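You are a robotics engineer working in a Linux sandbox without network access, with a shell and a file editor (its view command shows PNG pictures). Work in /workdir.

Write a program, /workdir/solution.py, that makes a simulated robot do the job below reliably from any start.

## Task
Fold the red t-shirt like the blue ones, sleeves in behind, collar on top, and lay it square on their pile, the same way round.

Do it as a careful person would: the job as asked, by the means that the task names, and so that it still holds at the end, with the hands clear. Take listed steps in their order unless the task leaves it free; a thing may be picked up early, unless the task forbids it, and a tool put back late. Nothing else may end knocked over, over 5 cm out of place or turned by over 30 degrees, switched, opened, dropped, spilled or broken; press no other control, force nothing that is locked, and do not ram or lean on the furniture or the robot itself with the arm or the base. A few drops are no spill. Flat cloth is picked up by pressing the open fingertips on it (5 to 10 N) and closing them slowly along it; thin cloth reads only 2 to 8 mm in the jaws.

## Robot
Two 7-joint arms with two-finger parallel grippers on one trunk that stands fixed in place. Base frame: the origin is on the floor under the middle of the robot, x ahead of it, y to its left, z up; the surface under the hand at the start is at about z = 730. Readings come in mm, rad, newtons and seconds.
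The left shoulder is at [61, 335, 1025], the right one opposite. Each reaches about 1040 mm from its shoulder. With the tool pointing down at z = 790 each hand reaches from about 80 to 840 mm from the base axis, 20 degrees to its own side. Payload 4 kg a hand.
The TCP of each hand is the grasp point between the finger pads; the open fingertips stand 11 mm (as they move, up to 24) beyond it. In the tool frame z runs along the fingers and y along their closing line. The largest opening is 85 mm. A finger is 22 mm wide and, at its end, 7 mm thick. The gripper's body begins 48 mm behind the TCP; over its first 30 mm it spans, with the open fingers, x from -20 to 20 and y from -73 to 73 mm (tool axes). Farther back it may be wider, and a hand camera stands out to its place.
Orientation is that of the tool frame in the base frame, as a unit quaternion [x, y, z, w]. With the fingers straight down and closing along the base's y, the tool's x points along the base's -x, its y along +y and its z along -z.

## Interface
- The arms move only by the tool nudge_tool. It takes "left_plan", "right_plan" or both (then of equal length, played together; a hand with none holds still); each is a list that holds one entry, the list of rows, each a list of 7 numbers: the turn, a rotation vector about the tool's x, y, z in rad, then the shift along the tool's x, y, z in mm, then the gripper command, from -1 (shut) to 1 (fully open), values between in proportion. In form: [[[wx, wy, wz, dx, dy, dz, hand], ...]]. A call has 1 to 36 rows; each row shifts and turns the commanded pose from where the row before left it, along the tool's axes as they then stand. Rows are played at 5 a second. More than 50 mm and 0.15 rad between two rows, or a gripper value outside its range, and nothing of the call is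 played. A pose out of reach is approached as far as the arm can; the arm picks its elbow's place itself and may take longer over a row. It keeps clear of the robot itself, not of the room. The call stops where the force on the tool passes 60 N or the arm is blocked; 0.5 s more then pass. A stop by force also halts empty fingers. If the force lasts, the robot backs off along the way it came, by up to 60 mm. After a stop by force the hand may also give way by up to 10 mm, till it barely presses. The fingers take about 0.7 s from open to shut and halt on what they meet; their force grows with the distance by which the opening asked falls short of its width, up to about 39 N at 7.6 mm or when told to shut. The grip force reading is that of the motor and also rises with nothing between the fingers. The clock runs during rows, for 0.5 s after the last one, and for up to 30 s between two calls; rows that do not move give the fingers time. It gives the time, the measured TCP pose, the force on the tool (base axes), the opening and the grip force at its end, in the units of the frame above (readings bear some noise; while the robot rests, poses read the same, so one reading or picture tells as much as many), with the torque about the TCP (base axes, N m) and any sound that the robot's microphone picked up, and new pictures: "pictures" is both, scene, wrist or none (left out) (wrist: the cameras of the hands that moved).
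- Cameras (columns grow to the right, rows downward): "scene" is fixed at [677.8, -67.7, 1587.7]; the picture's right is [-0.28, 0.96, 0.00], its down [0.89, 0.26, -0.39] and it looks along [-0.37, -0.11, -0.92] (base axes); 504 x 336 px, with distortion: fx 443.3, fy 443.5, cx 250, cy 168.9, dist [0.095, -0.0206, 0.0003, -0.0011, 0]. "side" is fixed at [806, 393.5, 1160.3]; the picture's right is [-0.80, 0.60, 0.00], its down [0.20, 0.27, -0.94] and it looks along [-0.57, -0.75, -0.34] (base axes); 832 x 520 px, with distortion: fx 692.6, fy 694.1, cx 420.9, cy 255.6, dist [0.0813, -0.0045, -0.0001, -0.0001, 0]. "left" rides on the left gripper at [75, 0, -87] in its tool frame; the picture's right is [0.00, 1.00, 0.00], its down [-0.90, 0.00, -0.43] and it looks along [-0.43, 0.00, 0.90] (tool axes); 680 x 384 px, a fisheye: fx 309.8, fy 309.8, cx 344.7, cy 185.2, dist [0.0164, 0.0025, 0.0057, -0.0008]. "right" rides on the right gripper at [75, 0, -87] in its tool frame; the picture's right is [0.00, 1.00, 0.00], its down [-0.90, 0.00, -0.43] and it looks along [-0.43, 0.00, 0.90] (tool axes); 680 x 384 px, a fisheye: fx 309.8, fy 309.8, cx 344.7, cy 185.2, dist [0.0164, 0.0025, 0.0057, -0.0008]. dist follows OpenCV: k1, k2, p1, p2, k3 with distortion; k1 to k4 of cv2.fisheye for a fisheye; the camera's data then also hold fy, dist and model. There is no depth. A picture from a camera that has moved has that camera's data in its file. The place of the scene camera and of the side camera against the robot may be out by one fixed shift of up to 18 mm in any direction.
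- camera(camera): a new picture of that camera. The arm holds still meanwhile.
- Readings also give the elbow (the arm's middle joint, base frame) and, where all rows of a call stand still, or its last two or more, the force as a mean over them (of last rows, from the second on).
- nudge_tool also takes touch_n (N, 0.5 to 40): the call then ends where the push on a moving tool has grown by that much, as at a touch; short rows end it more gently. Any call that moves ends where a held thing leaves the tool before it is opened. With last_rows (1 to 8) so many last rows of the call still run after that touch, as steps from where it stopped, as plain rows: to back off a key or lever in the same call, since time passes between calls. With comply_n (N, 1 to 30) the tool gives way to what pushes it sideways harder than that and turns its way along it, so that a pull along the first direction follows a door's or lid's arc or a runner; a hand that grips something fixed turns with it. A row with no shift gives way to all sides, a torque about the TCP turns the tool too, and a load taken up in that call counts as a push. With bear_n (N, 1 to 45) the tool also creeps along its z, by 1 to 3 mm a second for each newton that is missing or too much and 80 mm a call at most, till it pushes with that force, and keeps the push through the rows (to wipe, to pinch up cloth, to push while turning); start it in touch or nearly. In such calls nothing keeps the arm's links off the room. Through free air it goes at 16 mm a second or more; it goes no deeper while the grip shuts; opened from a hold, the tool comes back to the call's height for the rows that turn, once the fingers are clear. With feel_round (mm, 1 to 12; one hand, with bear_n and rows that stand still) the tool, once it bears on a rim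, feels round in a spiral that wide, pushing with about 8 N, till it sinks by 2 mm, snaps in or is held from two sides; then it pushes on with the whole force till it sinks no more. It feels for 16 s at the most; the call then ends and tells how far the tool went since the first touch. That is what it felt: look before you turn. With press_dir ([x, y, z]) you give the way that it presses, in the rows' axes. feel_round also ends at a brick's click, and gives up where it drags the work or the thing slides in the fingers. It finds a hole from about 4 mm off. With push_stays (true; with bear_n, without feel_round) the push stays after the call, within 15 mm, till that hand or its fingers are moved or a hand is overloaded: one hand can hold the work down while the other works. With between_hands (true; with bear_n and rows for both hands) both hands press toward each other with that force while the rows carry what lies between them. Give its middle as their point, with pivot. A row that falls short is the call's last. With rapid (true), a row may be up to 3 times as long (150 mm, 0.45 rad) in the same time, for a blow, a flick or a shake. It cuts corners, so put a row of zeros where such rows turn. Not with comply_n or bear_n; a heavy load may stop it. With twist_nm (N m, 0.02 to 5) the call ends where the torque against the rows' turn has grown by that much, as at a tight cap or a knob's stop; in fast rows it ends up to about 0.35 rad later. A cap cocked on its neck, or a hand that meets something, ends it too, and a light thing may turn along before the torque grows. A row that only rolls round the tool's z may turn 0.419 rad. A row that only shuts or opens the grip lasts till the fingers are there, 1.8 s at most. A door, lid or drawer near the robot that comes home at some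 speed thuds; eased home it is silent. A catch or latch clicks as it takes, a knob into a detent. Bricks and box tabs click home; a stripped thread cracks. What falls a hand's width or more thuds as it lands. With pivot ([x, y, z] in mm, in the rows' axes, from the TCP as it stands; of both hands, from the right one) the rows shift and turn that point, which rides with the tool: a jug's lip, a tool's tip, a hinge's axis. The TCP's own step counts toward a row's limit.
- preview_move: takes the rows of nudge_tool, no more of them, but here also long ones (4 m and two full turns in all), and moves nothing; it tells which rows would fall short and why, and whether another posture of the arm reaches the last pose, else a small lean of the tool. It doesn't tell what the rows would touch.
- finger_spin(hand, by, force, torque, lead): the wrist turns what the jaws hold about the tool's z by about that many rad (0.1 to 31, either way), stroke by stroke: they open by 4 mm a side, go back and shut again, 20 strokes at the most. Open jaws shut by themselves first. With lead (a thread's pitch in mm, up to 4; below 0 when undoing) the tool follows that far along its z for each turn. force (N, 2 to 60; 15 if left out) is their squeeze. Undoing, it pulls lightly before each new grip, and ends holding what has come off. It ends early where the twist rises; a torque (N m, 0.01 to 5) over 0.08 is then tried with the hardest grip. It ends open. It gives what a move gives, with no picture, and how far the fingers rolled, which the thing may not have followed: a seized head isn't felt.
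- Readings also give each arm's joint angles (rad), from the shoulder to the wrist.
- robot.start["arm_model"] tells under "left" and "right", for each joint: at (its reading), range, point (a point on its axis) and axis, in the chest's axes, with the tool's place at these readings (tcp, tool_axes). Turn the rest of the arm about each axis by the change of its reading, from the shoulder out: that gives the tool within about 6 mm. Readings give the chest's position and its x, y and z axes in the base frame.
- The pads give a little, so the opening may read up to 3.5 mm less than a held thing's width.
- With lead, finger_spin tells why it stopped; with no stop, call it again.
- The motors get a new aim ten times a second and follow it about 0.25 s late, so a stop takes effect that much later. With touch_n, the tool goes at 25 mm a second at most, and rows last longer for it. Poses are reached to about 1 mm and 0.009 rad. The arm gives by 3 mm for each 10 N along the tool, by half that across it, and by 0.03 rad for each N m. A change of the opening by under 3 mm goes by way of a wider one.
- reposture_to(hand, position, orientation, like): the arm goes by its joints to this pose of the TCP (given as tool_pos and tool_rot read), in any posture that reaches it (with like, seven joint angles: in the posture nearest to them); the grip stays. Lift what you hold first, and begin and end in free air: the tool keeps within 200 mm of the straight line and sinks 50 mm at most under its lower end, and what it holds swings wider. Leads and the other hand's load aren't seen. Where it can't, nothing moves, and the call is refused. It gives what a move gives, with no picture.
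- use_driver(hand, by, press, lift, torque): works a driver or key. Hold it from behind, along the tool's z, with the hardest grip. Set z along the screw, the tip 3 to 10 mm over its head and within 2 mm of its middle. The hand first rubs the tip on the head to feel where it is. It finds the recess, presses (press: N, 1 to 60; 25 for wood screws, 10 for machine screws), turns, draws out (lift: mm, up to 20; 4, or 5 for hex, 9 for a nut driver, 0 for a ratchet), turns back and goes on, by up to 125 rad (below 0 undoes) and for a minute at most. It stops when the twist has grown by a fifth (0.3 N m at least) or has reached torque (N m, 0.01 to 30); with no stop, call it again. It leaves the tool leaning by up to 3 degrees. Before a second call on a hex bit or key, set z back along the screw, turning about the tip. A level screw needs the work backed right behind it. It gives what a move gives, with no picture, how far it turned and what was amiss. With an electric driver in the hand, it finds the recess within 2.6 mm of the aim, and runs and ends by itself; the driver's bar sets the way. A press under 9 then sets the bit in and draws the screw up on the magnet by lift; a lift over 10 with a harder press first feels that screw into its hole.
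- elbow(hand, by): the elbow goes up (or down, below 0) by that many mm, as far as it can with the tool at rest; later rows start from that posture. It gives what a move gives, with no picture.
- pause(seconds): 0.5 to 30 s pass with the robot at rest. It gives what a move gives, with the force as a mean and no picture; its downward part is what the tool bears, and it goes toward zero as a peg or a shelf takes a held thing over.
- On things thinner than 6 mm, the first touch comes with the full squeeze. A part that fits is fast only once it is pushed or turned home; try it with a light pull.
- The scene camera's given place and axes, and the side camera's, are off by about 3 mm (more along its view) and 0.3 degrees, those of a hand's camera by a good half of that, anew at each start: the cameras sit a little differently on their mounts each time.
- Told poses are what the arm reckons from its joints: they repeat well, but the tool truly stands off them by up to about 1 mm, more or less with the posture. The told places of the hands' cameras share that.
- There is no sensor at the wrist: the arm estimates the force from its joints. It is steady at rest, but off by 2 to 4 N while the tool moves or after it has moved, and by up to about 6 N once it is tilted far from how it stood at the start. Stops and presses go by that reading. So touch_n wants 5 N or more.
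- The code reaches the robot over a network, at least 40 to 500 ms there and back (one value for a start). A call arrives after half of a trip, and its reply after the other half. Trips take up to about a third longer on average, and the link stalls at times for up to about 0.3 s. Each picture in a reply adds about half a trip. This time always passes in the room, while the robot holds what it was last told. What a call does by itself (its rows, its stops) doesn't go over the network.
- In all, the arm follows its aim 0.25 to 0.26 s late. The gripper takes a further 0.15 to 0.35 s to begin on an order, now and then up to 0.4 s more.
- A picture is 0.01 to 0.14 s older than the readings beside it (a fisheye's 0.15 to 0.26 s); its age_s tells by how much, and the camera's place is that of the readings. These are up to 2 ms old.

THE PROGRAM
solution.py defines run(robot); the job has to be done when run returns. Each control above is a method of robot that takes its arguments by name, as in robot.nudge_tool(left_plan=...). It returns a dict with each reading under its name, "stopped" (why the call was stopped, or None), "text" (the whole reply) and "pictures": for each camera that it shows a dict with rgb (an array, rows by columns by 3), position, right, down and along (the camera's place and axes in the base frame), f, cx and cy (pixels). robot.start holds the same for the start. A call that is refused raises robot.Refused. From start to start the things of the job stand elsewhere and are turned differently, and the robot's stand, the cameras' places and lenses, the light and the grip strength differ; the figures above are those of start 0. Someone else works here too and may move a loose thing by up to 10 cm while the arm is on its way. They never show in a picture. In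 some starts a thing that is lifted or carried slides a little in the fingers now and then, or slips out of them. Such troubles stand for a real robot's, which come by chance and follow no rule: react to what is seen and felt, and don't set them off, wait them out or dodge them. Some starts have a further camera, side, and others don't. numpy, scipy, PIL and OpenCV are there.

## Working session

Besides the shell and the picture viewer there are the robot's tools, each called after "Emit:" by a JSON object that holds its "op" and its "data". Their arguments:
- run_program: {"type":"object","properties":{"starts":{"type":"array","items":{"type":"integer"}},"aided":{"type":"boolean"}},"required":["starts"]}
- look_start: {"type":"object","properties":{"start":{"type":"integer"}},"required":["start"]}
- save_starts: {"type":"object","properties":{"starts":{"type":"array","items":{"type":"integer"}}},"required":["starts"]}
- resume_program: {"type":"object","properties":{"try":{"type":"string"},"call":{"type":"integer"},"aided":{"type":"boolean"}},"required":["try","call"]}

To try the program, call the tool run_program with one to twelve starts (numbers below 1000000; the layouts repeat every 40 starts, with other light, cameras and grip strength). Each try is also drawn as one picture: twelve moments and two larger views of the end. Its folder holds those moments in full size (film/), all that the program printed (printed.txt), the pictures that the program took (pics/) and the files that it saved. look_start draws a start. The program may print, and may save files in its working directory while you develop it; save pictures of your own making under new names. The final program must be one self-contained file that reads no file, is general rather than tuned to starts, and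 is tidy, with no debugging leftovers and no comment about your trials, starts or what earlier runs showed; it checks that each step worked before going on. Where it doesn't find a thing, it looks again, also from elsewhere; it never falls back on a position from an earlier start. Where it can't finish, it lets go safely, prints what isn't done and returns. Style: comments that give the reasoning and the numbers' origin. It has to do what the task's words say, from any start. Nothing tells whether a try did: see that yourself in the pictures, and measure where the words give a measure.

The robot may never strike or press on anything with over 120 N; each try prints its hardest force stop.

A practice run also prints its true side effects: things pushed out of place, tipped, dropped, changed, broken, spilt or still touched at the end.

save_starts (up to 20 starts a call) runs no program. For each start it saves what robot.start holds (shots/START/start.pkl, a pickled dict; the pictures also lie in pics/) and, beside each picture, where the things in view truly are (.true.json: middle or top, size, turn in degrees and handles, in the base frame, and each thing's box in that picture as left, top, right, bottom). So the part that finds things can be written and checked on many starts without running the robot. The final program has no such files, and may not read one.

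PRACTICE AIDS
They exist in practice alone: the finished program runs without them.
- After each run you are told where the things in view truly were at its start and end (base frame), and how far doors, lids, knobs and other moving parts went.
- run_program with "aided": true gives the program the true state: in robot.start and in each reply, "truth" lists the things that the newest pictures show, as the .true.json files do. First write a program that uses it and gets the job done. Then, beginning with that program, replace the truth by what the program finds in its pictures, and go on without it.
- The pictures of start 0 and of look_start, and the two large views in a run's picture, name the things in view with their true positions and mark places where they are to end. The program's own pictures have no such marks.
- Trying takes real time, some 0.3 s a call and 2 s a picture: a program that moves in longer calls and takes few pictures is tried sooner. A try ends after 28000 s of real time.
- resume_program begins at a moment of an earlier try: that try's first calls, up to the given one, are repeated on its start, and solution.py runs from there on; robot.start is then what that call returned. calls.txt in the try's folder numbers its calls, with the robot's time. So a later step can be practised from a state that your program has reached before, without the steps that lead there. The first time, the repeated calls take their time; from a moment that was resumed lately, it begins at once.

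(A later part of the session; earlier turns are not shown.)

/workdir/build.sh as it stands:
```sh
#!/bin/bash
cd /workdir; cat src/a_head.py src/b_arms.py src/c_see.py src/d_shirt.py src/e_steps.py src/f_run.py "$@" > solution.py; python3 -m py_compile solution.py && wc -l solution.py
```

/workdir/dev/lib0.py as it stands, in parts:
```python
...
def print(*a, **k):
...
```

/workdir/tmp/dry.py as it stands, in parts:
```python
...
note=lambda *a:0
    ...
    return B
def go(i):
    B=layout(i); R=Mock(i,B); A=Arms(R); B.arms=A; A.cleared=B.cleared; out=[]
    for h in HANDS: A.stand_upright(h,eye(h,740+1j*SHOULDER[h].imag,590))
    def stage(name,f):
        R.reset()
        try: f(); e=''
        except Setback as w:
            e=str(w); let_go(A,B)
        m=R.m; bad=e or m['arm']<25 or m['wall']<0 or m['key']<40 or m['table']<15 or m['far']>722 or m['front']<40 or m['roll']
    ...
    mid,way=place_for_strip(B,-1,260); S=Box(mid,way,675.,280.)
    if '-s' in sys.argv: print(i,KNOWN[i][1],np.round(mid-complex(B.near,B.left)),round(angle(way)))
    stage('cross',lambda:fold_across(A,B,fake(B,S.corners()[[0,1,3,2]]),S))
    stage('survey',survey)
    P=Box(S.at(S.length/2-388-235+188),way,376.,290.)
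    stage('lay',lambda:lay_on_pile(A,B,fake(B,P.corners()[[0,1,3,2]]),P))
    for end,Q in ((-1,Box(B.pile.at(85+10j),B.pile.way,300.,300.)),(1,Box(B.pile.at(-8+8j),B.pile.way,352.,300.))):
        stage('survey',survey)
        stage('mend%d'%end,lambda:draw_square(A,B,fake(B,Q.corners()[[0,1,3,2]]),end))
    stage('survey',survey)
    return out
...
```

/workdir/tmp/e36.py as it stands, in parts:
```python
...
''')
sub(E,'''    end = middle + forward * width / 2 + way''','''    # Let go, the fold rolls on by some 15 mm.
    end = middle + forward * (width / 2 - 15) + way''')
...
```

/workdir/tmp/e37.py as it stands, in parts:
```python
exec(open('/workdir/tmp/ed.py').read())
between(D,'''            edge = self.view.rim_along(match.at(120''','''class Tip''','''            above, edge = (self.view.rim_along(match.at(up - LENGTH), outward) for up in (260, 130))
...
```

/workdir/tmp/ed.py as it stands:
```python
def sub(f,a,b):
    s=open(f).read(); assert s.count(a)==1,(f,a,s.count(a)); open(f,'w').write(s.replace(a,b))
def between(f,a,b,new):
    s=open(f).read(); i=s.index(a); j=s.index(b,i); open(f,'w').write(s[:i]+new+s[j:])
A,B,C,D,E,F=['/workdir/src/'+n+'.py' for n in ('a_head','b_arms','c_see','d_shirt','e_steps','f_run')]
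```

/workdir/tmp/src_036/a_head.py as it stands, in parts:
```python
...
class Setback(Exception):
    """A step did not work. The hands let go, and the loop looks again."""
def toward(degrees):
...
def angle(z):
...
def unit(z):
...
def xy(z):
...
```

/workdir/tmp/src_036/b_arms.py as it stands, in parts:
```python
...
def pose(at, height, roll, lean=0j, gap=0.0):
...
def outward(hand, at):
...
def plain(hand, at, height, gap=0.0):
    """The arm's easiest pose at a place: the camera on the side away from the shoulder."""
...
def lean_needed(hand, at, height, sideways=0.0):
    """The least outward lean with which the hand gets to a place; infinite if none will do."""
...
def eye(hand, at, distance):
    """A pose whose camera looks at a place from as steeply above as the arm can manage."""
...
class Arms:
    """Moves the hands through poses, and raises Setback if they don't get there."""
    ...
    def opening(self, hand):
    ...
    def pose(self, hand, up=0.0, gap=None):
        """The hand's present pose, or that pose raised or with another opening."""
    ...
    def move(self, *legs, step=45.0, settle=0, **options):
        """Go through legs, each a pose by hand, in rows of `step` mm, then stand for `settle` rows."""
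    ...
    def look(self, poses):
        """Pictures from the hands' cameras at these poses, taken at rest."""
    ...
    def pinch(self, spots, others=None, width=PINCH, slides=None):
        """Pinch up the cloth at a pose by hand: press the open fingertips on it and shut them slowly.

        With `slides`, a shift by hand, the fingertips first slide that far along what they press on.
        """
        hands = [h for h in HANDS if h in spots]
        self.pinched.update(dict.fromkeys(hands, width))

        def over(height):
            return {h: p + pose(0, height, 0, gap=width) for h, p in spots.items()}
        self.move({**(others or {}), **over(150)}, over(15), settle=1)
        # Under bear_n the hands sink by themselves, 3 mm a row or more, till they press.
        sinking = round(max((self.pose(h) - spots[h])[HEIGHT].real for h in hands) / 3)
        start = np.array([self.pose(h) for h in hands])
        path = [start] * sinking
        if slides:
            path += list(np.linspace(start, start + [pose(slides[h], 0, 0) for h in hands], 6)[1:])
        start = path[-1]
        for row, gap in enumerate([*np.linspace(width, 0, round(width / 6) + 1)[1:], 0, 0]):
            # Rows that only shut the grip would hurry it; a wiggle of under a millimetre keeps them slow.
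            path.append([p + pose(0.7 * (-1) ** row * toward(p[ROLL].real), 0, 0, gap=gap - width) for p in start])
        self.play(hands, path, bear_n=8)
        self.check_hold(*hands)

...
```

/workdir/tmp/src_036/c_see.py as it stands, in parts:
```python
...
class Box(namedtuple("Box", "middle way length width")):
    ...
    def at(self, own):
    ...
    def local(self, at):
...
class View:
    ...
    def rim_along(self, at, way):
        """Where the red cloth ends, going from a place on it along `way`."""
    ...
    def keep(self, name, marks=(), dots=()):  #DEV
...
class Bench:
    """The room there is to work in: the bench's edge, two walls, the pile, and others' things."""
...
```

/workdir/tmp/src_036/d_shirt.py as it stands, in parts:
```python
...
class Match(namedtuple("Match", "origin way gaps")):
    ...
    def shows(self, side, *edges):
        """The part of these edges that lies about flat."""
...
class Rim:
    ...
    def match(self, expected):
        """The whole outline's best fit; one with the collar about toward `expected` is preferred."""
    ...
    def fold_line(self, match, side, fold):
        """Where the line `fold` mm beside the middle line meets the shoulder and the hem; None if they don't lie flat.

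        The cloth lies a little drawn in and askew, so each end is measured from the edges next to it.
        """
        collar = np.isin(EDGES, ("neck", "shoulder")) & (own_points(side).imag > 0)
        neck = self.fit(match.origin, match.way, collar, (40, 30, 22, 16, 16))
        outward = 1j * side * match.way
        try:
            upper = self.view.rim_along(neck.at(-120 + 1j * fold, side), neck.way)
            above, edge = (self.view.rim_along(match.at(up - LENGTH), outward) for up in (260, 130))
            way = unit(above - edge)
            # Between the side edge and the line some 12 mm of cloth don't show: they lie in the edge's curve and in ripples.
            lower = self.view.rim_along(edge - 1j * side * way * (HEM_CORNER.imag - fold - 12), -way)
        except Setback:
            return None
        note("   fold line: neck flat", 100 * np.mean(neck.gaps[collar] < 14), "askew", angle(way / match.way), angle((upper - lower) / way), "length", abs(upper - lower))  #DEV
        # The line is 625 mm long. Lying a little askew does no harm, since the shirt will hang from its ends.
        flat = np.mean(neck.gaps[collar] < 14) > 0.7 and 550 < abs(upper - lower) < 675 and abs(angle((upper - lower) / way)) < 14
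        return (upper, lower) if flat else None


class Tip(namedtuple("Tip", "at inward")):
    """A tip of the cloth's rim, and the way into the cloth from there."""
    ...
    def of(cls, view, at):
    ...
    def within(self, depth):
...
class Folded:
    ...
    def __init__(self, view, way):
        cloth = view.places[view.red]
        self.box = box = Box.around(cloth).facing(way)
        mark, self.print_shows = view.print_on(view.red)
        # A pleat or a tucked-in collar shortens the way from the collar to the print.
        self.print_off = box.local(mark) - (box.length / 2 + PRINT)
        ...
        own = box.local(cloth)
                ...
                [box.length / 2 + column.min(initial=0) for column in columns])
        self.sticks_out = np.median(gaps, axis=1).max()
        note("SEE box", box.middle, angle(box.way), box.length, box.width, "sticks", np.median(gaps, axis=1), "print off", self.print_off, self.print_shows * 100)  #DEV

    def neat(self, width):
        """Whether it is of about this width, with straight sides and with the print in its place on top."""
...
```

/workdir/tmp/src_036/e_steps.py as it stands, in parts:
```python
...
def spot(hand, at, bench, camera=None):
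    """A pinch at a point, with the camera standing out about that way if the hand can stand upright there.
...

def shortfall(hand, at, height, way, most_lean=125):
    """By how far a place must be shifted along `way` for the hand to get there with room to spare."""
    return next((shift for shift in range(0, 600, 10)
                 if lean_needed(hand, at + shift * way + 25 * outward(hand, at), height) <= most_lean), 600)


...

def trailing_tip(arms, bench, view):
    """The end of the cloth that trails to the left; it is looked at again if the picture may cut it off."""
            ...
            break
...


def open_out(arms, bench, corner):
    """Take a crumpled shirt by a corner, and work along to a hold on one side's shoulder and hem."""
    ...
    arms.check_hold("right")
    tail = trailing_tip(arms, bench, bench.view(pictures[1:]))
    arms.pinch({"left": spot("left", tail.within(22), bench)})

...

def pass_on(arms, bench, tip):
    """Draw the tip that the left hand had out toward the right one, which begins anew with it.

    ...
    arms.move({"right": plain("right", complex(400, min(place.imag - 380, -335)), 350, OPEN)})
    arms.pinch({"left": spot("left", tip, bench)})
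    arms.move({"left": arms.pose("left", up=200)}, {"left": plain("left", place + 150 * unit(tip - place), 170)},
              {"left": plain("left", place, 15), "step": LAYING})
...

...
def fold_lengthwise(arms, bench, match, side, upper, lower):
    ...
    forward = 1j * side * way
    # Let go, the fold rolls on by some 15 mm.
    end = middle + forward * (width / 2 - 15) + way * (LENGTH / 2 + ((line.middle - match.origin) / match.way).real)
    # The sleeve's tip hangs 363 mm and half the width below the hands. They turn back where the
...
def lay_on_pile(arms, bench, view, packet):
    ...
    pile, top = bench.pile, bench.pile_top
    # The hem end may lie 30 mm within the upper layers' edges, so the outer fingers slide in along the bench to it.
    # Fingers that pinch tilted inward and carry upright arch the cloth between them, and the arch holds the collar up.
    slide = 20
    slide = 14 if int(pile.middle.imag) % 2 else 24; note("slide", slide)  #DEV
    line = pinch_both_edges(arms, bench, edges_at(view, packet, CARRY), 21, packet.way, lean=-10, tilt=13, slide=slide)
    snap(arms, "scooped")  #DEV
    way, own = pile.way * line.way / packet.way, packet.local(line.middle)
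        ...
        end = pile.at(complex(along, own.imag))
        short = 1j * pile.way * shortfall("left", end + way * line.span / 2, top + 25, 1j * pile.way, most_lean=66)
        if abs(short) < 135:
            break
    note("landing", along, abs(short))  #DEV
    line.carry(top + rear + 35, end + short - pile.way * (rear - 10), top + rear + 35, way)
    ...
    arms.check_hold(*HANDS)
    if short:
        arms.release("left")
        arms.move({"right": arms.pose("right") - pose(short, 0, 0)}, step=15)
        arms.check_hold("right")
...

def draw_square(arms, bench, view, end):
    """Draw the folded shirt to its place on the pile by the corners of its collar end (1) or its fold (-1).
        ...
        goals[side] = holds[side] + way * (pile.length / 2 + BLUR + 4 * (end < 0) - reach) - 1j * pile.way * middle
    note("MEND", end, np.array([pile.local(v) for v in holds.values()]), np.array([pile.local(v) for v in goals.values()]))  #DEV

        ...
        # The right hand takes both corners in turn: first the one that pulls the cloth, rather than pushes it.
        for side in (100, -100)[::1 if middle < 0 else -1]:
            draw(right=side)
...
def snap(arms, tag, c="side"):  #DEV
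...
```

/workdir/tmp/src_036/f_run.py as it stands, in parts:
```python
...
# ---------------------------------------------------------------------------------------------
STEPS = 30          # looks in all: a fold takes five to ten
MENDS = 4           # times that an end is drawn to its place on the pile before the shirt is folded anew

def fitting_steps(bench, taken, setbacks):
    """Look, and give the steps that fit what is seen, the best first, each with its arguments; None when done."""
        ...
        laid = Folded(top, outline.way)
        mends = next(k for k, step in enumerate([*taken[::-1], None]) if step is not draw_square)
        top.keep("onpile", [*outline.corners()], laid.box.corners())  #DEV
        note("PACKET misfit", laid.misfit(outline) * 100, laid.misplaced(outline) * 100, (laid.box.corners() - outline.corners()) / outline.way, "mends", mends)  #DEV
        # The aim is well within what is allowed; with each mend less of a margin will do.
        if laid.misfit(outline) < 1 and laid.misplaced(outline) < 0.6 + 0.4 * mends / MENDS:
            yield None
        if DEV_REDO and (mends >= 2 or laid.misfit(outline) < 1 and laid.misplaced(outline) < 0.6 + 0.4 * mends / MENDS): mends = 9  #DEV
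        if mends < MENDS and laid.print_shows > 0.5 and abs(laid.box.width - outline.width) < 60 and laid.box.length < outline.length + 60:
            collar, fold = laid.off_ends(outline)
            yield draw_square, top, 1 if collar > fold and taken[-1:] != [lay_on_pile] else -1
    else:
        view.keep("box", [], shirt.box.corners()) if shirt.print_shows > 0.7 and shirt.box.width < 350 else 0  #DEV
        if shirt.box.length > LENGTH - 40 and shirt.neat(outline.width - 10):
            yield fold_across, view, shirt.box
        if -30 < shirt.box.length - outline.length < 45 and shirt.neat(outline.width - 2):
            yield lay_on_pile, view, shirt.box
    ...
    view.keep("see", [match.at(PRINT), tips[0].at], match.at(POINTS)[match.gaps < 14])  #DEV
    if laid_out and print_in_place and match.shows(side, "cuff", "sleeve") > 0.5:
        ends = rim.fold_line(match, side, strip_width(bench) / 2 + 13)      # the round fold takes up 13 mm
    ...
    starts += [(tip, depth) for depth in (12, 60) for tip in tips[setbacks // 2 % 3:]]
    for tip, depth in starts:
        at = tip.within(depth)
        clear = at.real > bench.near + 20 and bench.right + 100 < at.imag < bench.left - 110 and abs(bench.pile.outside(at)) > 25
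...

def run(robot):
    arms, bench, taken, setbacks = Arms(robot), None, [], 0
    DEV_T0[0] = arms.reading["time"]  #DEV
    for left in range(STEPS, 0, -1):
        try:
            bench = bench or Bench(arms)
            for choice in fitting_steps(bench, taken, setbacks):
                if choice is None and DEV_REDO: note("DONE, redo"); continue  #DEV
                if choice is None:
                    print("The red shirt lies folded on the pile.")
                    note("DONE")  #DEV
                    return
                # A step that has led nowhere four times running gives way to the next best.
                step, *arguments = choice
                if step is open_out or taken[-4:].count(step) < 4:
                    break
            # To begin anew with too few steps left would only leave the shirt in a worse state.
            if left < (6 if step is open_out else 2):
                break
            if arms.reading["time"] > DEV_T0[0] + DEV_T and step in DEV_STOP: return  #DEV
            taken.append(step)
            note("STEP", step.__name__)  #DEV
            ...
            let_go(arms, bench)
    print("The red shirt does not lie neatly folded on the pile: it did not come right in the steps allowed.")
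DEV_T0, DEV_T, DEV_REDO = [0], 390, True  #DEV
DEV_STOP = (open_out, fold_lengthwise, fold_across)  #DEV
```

View /workdir/tmp/a.png

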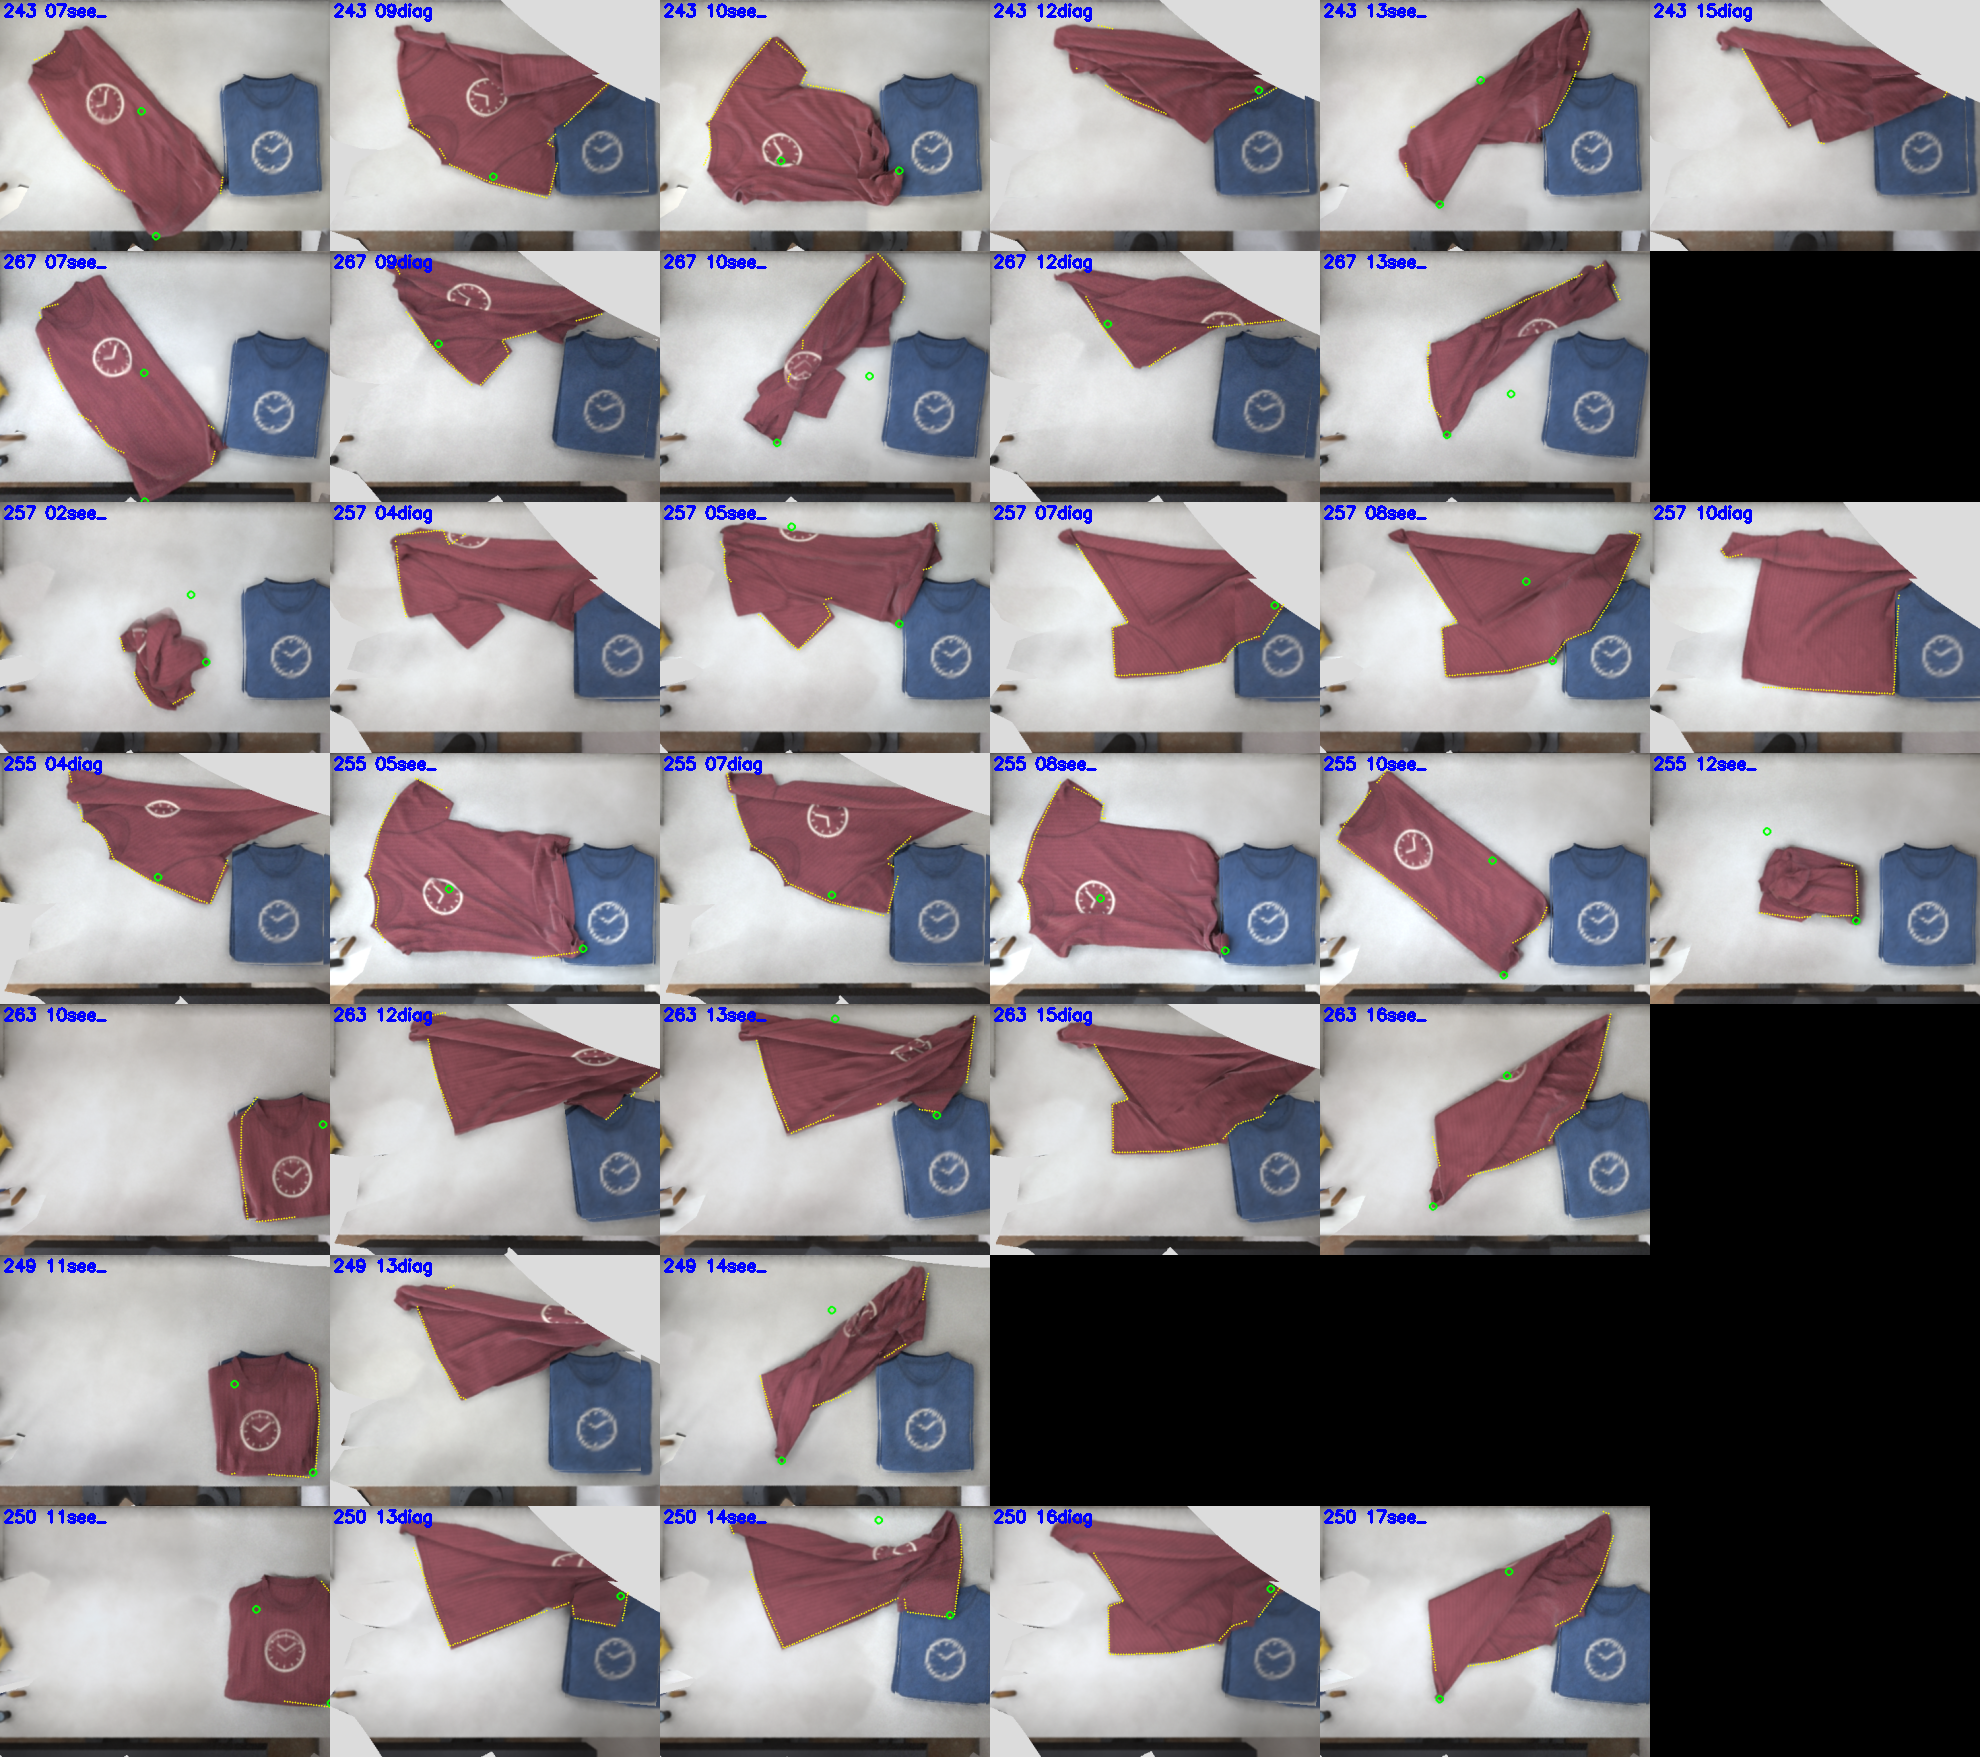

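```bash
cd /workdir; grep -E "^MATCH" runs/036_start255/log.txt | sed -n 2p; cat > tmp/e38.py <<'E'
exec(open('/workdir/tmp/ed.py').read())
sub(E,'''    # Let go, the fold rolls on by some 15 mm.
    end = middle + forward * (width / 2 - 15) + way''','''    end = middle + forward * width / 2 + way''')
between(E,'def trailing_tip','def open_out','''def farthest_tip(arms, bench, view, way):
    """The cloth's farthest point along `way`; it is looked at again if the picture may cut it off."""
    for _ in range(3):
        if not view.red.any():
            break
        cloth = view.places[view.red]
        tip = cloth[np.argmax((cloth / way).real)]
        if view.seen[np.abs(view.places - tip) < 25].all():
            view.keep("tail", [tip])  #DEV
            return Tip.of(view, tip)
        view = bench.view(arms.look({"left": eye("left", tip, 470)}))
    raise Setback("the shirt's end was not seen")


''')
sub(E,'trailing_tip(arms, bench, bench.view(pictures[1:]))','farthest_tip(arms, bench, bench.view(pictures[1:]), 1j)')
sub(E,'''def pass_on(arms, bench, tip):
    """Draw the tip that the left hand had out toward''','''def pass_on(arms, bench, released):
    """Draw the tip that the left hand has `released` out toward''')
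sub(E,'''    arms.pinch({"left": spot("left", tip, bench)})
    arms.move({"left": arms.pose("left", up=200)}, {"left": plain("left", place + 150 * unit(tip - place), 170)},''',
'''    view = bench.view(arms.look({"left": eye("left", released - 60, 470)}))
    tip = farthest_tip(arms, bench, view, toward(55)).within(22)
    arms.pinch({"left": spot("left", tip, bench)})
    arms.move({"left": arms.pose("left", up=200)}, {"left": plain("left", place + 150 * unit(tip - place), 170)},''')
sub(E,'''    slide = 20
    slide = 14 if int(pile.middle.imag) % 2 else 24; note("slide", slide)  #DEV
''','')
sub(E,'slide=slide)\n    snap(arms, "scooped")  #DEV','slide=16)')
sub(E,'''The hem end may lie 30 mm within''','''The hem end may lie 25 mm within''')
# far landing
sub(E,'''def shortfall(hand, at, height, way, most_lean=125):
    """By how far a place must be shifted along `way` for the hand to get there with room to spare."""
    return next((shift for shift in range(0, 600, 10)
                 if lean_needed(hand, at + shift * way + 25 * outward(hand, at), height) <= most_lean), 600)
''','''def shortfall(hand, at, height, way, most_lean=125, spare=25):
    """By how far a place must be shifted along `way` for the hand to get there with room to `spare`."""
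    return next((shift for shift in range(0, 600, 5)
                 if lean_needed(hand, at + shift * way + spare * outward(hand, at), height) <= most_lean), 600)
''')
sub(E,'''1j * pile.way, most_lean=66)
        if abs(short) < 135:
            break
''','''1j * pile.way, most_lean=70, spare=2)
        if DEV_V[0] == 1 or DEV_V[0] == 3 and along < 95: break  #DEV
        if DEV_V[0] in (2, 3) and abs(short) > 0: continue  #DEV
        if abs(short) < 135:
            break
''')
sub(E,'''    if short:
''','''    if short:
        snap(arms, "short")  #DEV
''')
# corners in the pile's frame
between(E,'def draw_square','''    note("MEND"''','''def draw_square(arms, bench, view, end, errors):
    """Draw the folded shirt to its place on the pile by its collar end (1) or its fold (-1), whose corners have these errors.

    Drawn by the fold, all its loose ends trail, and are combed flat.
    """
    pile, top, way = bench.pile, bench.pile_top, end * bench.pile.way
    aside = errors.imag.mean()
    # The holds are 100 mm from the middle line, beside the collar. The fold springs back by some 4 mm when it is let go.
    holds, goals = {}, {}
    for side, ahead in ((100, errors[0].real), (0, errors.real.mean()), (-100, errors[1].real)):
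        holds[side] = view.rim_along(pile.at(1j * (aside + side) + 40 * (end < 0)), way) - (23 if end > 0 else 20) * way
        goals[side] = holds[side] - pile.way * complex(ahead + 4 * (end < 0), aside)
''')
sub(E,'[::1 if middle < 0 else -1]','[::1 if aside < 0 else -1]')
between(D,'''        self.sticks_out = np''','''/ 0.25)''','''        left, right, rear = np.median(gaps, axis=1)
        self.ragged_sides, self.sticks_out, self.cloth = max(left, right), max(left, right, rear), cloth
        note("SEE box", box.middle, angle(box.way), box.length, box.width, "sticks", np.median(gaps, axis=1), "print off", self.print_off, self.print_shows * 100)  #DEV

    def will_do(self, width):
        """Whether it is near enough to this width, straight and print up to go on with: later steps smooth it a little."""
        return (self.print_shows > 0.7 and abs(self.print_off.real) < 30 and abs(self.print_off.imag) < 30
                and abs(self.box.width - width) < 32 and self.ragged_sides < 24)

    def corner_errors(self, outline):
        """How far the left and right corner of the collar end (1) and of the fold (-1) lie ahead and to the left of an outline's."""
        own, errors = outline.local(self.cloth), {}
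        for end in (1, -1):
            across = own.imag[end * own.real > np.max(end * own.real) - 110]
            middle = (across.max() + across.min()) / 2
            # An end counts as far as it reaches 70 to 110 mm from the middle line, where the collar has its tips.
            reach = [np.max(end * own.real[np.abs(own.imag - middle - side) < 20], initial=-outline.length) for side in (90, -90)]
            errors[end] = (end * (np.array(reach) - outline.length / 2)
                           + 1j * np.array([across.max() - outline.width / 2, across.min() + outline.width / 2]))
        return errors

    def misfit(self, outline):
        """The worst error, as a part of what is allowed: 25 mm in size and place, and 15 mm sticking out."""
        sizes = abs(self.box.length - outline.length), abs(self.box.width - outline.width)
        corners = np.abs(xy(np.array(list(self.corner_errors(outline).values()))))
        return max(corners.max() / 25, *np.divide(sizes, 25), self.sticks_out / 15,
                   abs(self.print_off.real) / 36, abs(self.print_off.imag) / 30, (1 - self.print_shows) ''')
sub(D,'550 < abs(upper - lower)','535 < abs(upper - lower)')
between(F,'''        mends = next''','''    else:
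        view.keep("box"''','''        mends = next(k for k, step in enumerate([*taken[::-1], None]) if step is not draw_square)
        errors = laid.corner_errors(outline)
        # What a draw can mend: half of a difference in width is left at each side, however well the shirt lies.
        off = {end: max(*np.abs(error.real), abs(error.imag.mean())) for end, error in errors.items()}
        top.keep("onpile", [*outline.corners()], laid.box.corners())  #DEV
        note("PACKET misfit", laid.misfit(outline) * 100, errors[1], errors[-1], "mends", mends)  #DEV
        # The aim is within 12 mm of the pile's edges; with each mend less of a margin will do.
        if laid.misfit(outline) < 1 and max(off.values()) < 12 + 13 * mends / MENDS:
            yield None
        if mends < MENDS and laid.print_shows > 0.5 and abs(laid.box.width - outline.width) < 60 and laid.box.length < outline.length + 60:
            # An end that lies short is drawn out before one that juts out is pushed in, which could buckle it.
            end = max(off, key=lambda end: off[end] - 0.5 * max(end * errors[end].real.mean(), 0))
            yield draw_square, top, end, errors[end]
''')
sub(F,'shirt.neat(outline.width - 10)','shirt.will_do(outline.width - 8)')
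sub(F,'shirt.neat(outline.width - 2)','shirt.will_do(outline.width - 4)')
sub(F,' and match.shows(side, "cuff", "sleeve") > 0.5:',' and match.shows(side, "cuff", "sleeve") > 0.3:')
sub(B,'''        # Under bear_n the hands sink''','''        if min(self.opening(h) for h in hands) < width / 2:
            raise Setback("the fingers did not open")
        # Under bear_n the hands sink''')
sub(F,'''STEPS = 30          # looks in all: a fold takes five to ten
''','''STEPS = 50          # looks in all: a fold takes six to ten
PATIENCE = 620.0    # seconds for which the shirt is opened out anew: a fold takes about 270, and an opening out 100
''')
between(F,'def run(robot)','''            taken.append''','''def run(robot):
    arms, bench, taken, setbacks = Arms(robot), None, [], 0
    DEV_V[0] = DEV_VS.get(round(robot.start["pictures"]["scene"]["f"], 1), 0); note("VARIANT", DEV_V[0])  #DEV
    for _ in range(STEPS):
        try:
            bench = bench or Bench(arms)
            for choice in fitting_steps(bench, taken, setbacks):
                if choice is None:
                    print("The red shirt lies folded on the pile.")
                    note("DONE")  #DEV
                    return
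                # A step that has led nowhere four times running gives way to the next best.
                step, *arguments = choice
                if step is open_out or taken[-4:].count(step) < 4:
                    break
            # A shirt that lies on the pile is taken off only while there is time to open it out twice.
            on_pile = taken[-1:] in ([lay_on_pile], [draw_square])
            if step is open_out and arms.reading["time"] - robot.start["time"] > PATIENCE - 200 * on_pile:
                break
            if arms.reading["time"] > (300 if step is draw_square else 250 if step is lay_on_pile else 230 if step is open_out else 215): return  #DEV
''')
sub(F,'it did not come right in the steps allowed','it did not come right in the time allowed')
between(F,'DEV_T0, DEV_T, DEV_REDO','#DEV\nDEV_STOP','DEV_V = [0]  ')
sub(F,'DEV_STOP = (open_out, fold_lengthwise, fold_across)','DEV_VS = {}')
sub(F,'''    for tip, depth in starts:
''','''    if DEV_V[0] == 9 and not taken: starts = [(tip, 25) for tip in sorted(tips, key=lambda t: -t.at.real)]  #DEV
    for tip, depth in starts:
''')
E
python3 tmp/e38.py && ./build.sh && sed -i 's/draw_square(A,B,fake(B,Q.corners()\[\[0,1,3,2\]\]),end)/mend(A,B,fake(B,Q.corners()[[0,1,3,2]]),end)/; s/^def go(i):/def mend(A,B,v,end):\n    o=B.pile._replace(length=372.,width=289.); draw_square(A,B,v,end,Folded(v,o.way).corner_errors(o)[end])\ndef go(i):/' tmp/dry.py && python3 tmp/dry.py 1 6 14 19 34 2>&1 | tail -30
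```

```text
MATCH score 89.2 way 97.4 side 1 corner 0 shoulder 0 front 101 {'hem': 0, 'side': 56, 'armpit': 0, 'cuff': 0, 'sleeve': 0, 'shoulder': 70, 'neck': 100}
1307 solution.py
6 [331, 70] cross  {'arm': 5, 'wall': 121, 'key': 218, 'table': 51, 'far': 715, 't': 18, 'roll': 0, 'lean': 25, 'front': 381}
6 [331, 70] survey  {'arm': 24, 'wall': 193, 'key': 334, 'table': 181, 'far': 698, 't': 6, 'roll': 0, 'lean': 28, 'front': 309}
6 [331, 70] lay the left hand cannot reach that far {'arm': 43, 'wall': 178, 'key': 168, 'table': 66, 'far': 715, 't': 20, 'roll': 0, 'lean': 40, 'front': 434}
14 [431, 70] pass  {'arm': 192, 'wall': 220, 'key': 26, 'table': 82, 'far': 692, 't': 18, 'roll': 0, 'lean': 34, 'front': 429}
14 [431, 70] lay the left hand cannot reach that far {'arm': 53, 'wall': 199, 'key': 165, 'table': 66, 'far': 715, 't': 20, 'roll': 0, 'lean': 40, 'front': 475}
19 [381, 20] cross  {'arm': 23, 'wall': 136, 'key': 214, 'table': 66, 'far': 715, 't': 18, 'roll': 0, 'lean': 31, 'front': 449}
19 [381, 20] lay the left hand cannot reach that far {'arm': 53, 'wall': 145, 'key': 168, 'table': 66, 'far': 715, 't': 21, 'roll': 0, 'lean': 48, 'front': 461}
34 [481, 520] pass  {'arm': 384, 'wall': 75, 'key': 2, 'table': 82, 'far': 706, 't': 17, 'roll': 0, 'lean': 25, 'front': 339}
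[ 5. 83.  5. 75.  5. 17.  5. 28.  6. 18.  6. 20.  7. 14.  6. 12.  7.]
```

Emit:
{"op": "save_starts", "data": {"starts": [246,286,326,254,294,334,259,299,339,242,253,258]}}

```text
shots/246: start.pkl, pics/000_scene.true.json, pics/000_right.true.json, pics/000_left.true.json, pics/000_side.true.json
shots/286: start.pkl, pics/000_scene.true.json, pics/000_right.true.json, pics/000_left.true.json, pics/000_side.true.json
shots/326: start.pkl, pics/000_scene.true.json, pics/000_right.true.json, pics/000_left.true.json, pics/000_side.true.json
shots/254: start.pkl, pics/000_scene.true.json, pics/000_right.true.json, pics/000_left.true.json, pics/000_side.true.json
shots/294: start.pkl, pics/000_scene.true.json, pics/000_right.true.json, pics/000_left.true.json, pics/000_side.true.json
shots/334: start.pkl, pics/000_scene.true.json, pics/000_right.true.json, pics/000_left.true.json, pics/000_side.true.json
shots/259: start.pkl, pics/000_scene.true.json, pics/000_right.true.json, pics/000_left.true.json, pics/000_side.true.json
shots/299: start.pkl, pics/000_scene.true.json, pics/000_right.true.json, pics/000_left.true.json, pics/000_side.true.json
shots/339: start.pkl, pics/000_scene.true.json, pics/000_right.true.json, pics/000_left.true.json, pics/000_side.true.json
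shots/242: start.pkl, pics/000_scene.true.json, pics/000_right.true.json, pics/000_left.true.json, pics/000_side.true.json
shots/253: start.pkl, pics/000_scene.true.json, pics/000_right.true.json, pics/000_left.true.json, pics/000_side.true.json
shots/258: start.pkl, pics/000_scene.true.json, pics/000_right.true.json, pics/000_left.true.json, pics/000_side.true.json
```

```bash
cd /workdir && wc -l src/*.py solution.py && cat src/f_run.py
```

```text
    49 src/a_head.py
   261 src/b_arms.py
   298 src/c_see.py
   194 src/d_shirt.py
   398 src/e_steps.py
   107 src/f_run.py
  1307 solution.py
  2614 total


# ---------------------------------------------------------------------------------------------
# Choosing the step
# ---------------------------------------------------------------------------------------------
STEPS = 50          # looks in all: a fold takes six to ten
PATIENCE = 620.0    # seconds for which the shirt is opened out anew: a fold takes about 270, and an opening out 100
MENDS = 4           # times that an end is drawn to its place on the pile before the shirt is folded anew


def fitting_steps(bench, taken, setbacks):
    """Look, and give the steps that fit what is seen, the best first, each with its arguments; None when done."""
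    view, top = bench.survey()
    if not view.shows_shirt():
        raise Setback("the red shirt was not seen")
    outline = bench.pile._replace(length=bench.pile.length + 2 * BLUR, width=bench.pile.width + 2 * BLUR)
    # The steps leave the collar between the pile's direction and 60 degrees to the left.
    shirt = Folded(view, toward(28))
    if top.shows_shirt() and outline.outside(view.places[view.red].mean()) < 0:
        laid = Folded(top, outline.way)
        mends = next(k for k, step in enumerate([*taken[::-1], None]) if step is not draw_square)
        errors = laid.corner_errors(outline)
        # What a draw can mend: half of a difference in width is left at each side, however well the shirt lies.
        off = {end: max(*np.abs(error.real), abs(error.imag.mean())) for end, error in errors.items()}
        top.keep("onpile", [*outline.corners()], laid.box.corners())  #DEV
        note("PACKET misfit", laid.misfit(outline) * 100, errors[1], errors[-1], "mends", mends)  #DEV
        # The aim is within 12 mm of the pile's edges; with each mend less of a margin will do.
        if laid.misfit(outline) < 1 and max(off.values()) < 12 + 13 * mends / MENDS:
            yield None
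        if mends < MENDS and laid.print_shows > 0.5 and abs(laid.box.width - outline.width) < 60 and laid.box.length < outline.length + 60:
            # An end that lies short is drawn out before one that juts out is pushed in, which could buckle it.
            end = max(off, key=lambda end: off[end] - 0.5 * max(end * errors[end].real.mean(), 0))
            yield draw_square, top, end, errors[end]
    else:
        view.keep("box", [], shirt.box.corners()) if shirt.print_shows > 0.7 and shirt.box.width < 350 else 0  #DEV
        if shirt.box.length > LENGTH - 40 and shirt.will_do(outline.width - 8):
            yield fold_across, view, shirt.box
        if -30 < shirt.box.length - outline.length < 45 and shirt.will_do(outline.width - 4):
            yield lay_on_pile, view, shirt.box

    rim = Rim(view)
    match, tips = rim.match(1j), tips_of(view)
    side = max((1, -1), key=lambda side: match.shows(side, "side", "sleeve", "shoulder"))
    laid_out = match.score > 75 and 50 < angle(match.way) < 130
    print_in_place = view.print_on(view.red, near=match.at(PRINT))[1] > 0.2
    print_up = print_in_place or view.print_on(view.red)[1] > 0.45
    note("MATCH score", match.score, "way", angle(match.way), "side", side, "corner", 0, "shoulder", 0, "front", 100 * print_in_place + print_up, {e: int(100 * match.shows(side, e)) for e in ("hem", "side", "armpit", "cuff", "sleeve", "shoulder", "neck")})  #DEV
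    view.keep("see", [match.at(PRINT), tips[0].at], match.at(POINTS)[match.gaps < 14])  #DEV
    if laid_out and print_in_place and match.shows(side, "cuff", "sleeve") > 0.3:
        ends = rim.fold_line(match, side, strip_width(bench) / 2 + 13)      # the round fold takes up 13 mm
        if ends:
            yield fold_lengthwise, match, side, *ends

    # Opened out from the hem corner that is on the left when the print is up, the shirt comes to lie print up.
    # A strip's corner lies near that one; under a packet it is hidden, but it hangs lowest from the right shoulder.
    if laid_out:
        corner = match.at(HEM_CORNER, 1 if print_up else -1)
    elif print_up and shirt.box.width < 380 and taken[-1:] != [open_out]:
        corner = shirt.box.corners()[2 if shirt.box.length > LENGTH - 80 else 1]
    else:
        corner = handover_place(bench) if taken[-1:] == [open_out] and not setbacks else np.inf
    starts = [(tip, depth) for tip in tips if abs(tip.at - corner) < 140 and setbacks < 2 for depth in (12, 25, 40, 55)]
    # Other tips are taken in turn, lest a bad one be tried for ever.
    starts += [(tip, depth) for depth in (12, 60) for tip in tips[setbacks // 2 % 3:]]
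    if DEV_V[0] == 9 and not taken: starts = [(tip, 25) for tip in sorted(tips, key=lambda t: -t.at.real)]  #DEV
    for tip, depth in starts:
        at = tip.within(depth)
        clear = at.real > bench.near + 20 and bench.right + 100 < at.imag < bench.left - 110 and abs(bench.pile.outside(at)) > 25
        if clear and lean_needed("right", at, 0) < 45:
            note("   start", at, depth, "wanted" if len(starts) > 2 * len(tips) else "")  #DEV
            # Raised high, the hand lies level with its camera on top: the cloth must then leave the fingers downward.
            yield open_out, spot("right", at, bench, -tip.inward)
    raise Setback("no corner of the shirt is within reach")


def run(robot):
    arms, bench, taken, setbacks = Arms(robot), None, [], 0
    DEV_V[0] = DEV_VS.get(round(robot.start["pictures"]["scene"]["f"], 1), 0); note("VARIANT", DEV_V[0])  #DEV
    for _ in range(STEPS):
        try:
            bench = bench or Bench(arms)
            for choice in fitting_steps(bench, taken, setbacks):
                if choice is None:
                    print("The red shirt lies folded on the pile.")
                    note("DONE")  #DEV
                    return
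                # A step that has led nowhere four times running gives way to the next best.
                step, *arguments = choice
                if step is open_out or taken[-4:].count(step) < 4:
                    break
            # A shirt that lies on the pile is taken off only while there is time to open it out twice.
            on_pile = taken[-1:] in ([lay_on_pile], [draw_square])
            if step is open_out and arms.reading["time"] - robot.start["time"] > PATIENCE - 200 * on_pile:
                break
            if arms.reading["time"] > (300 if step is draw_square else 250 if step is lay_on_pile else 230 if step is open_out else 215): return  #DEV
            taken.append(step)
            note("STEP", step.__name__)  #DEV
            step(arms, bench, *arguments)
            setbacks = 0
        except Setback as why:
            setbacks += 1
            print(f"Trying again, since {why}.")
            note("SETBACK", why)  #DEV
            let_go(arms, bench)
    print("The red shirt does not lie neatly folded on the pile: it did not come right in the time allowed.")
DEV_V = [0]  #DEV
DEV_VS = {}  #DEV
```

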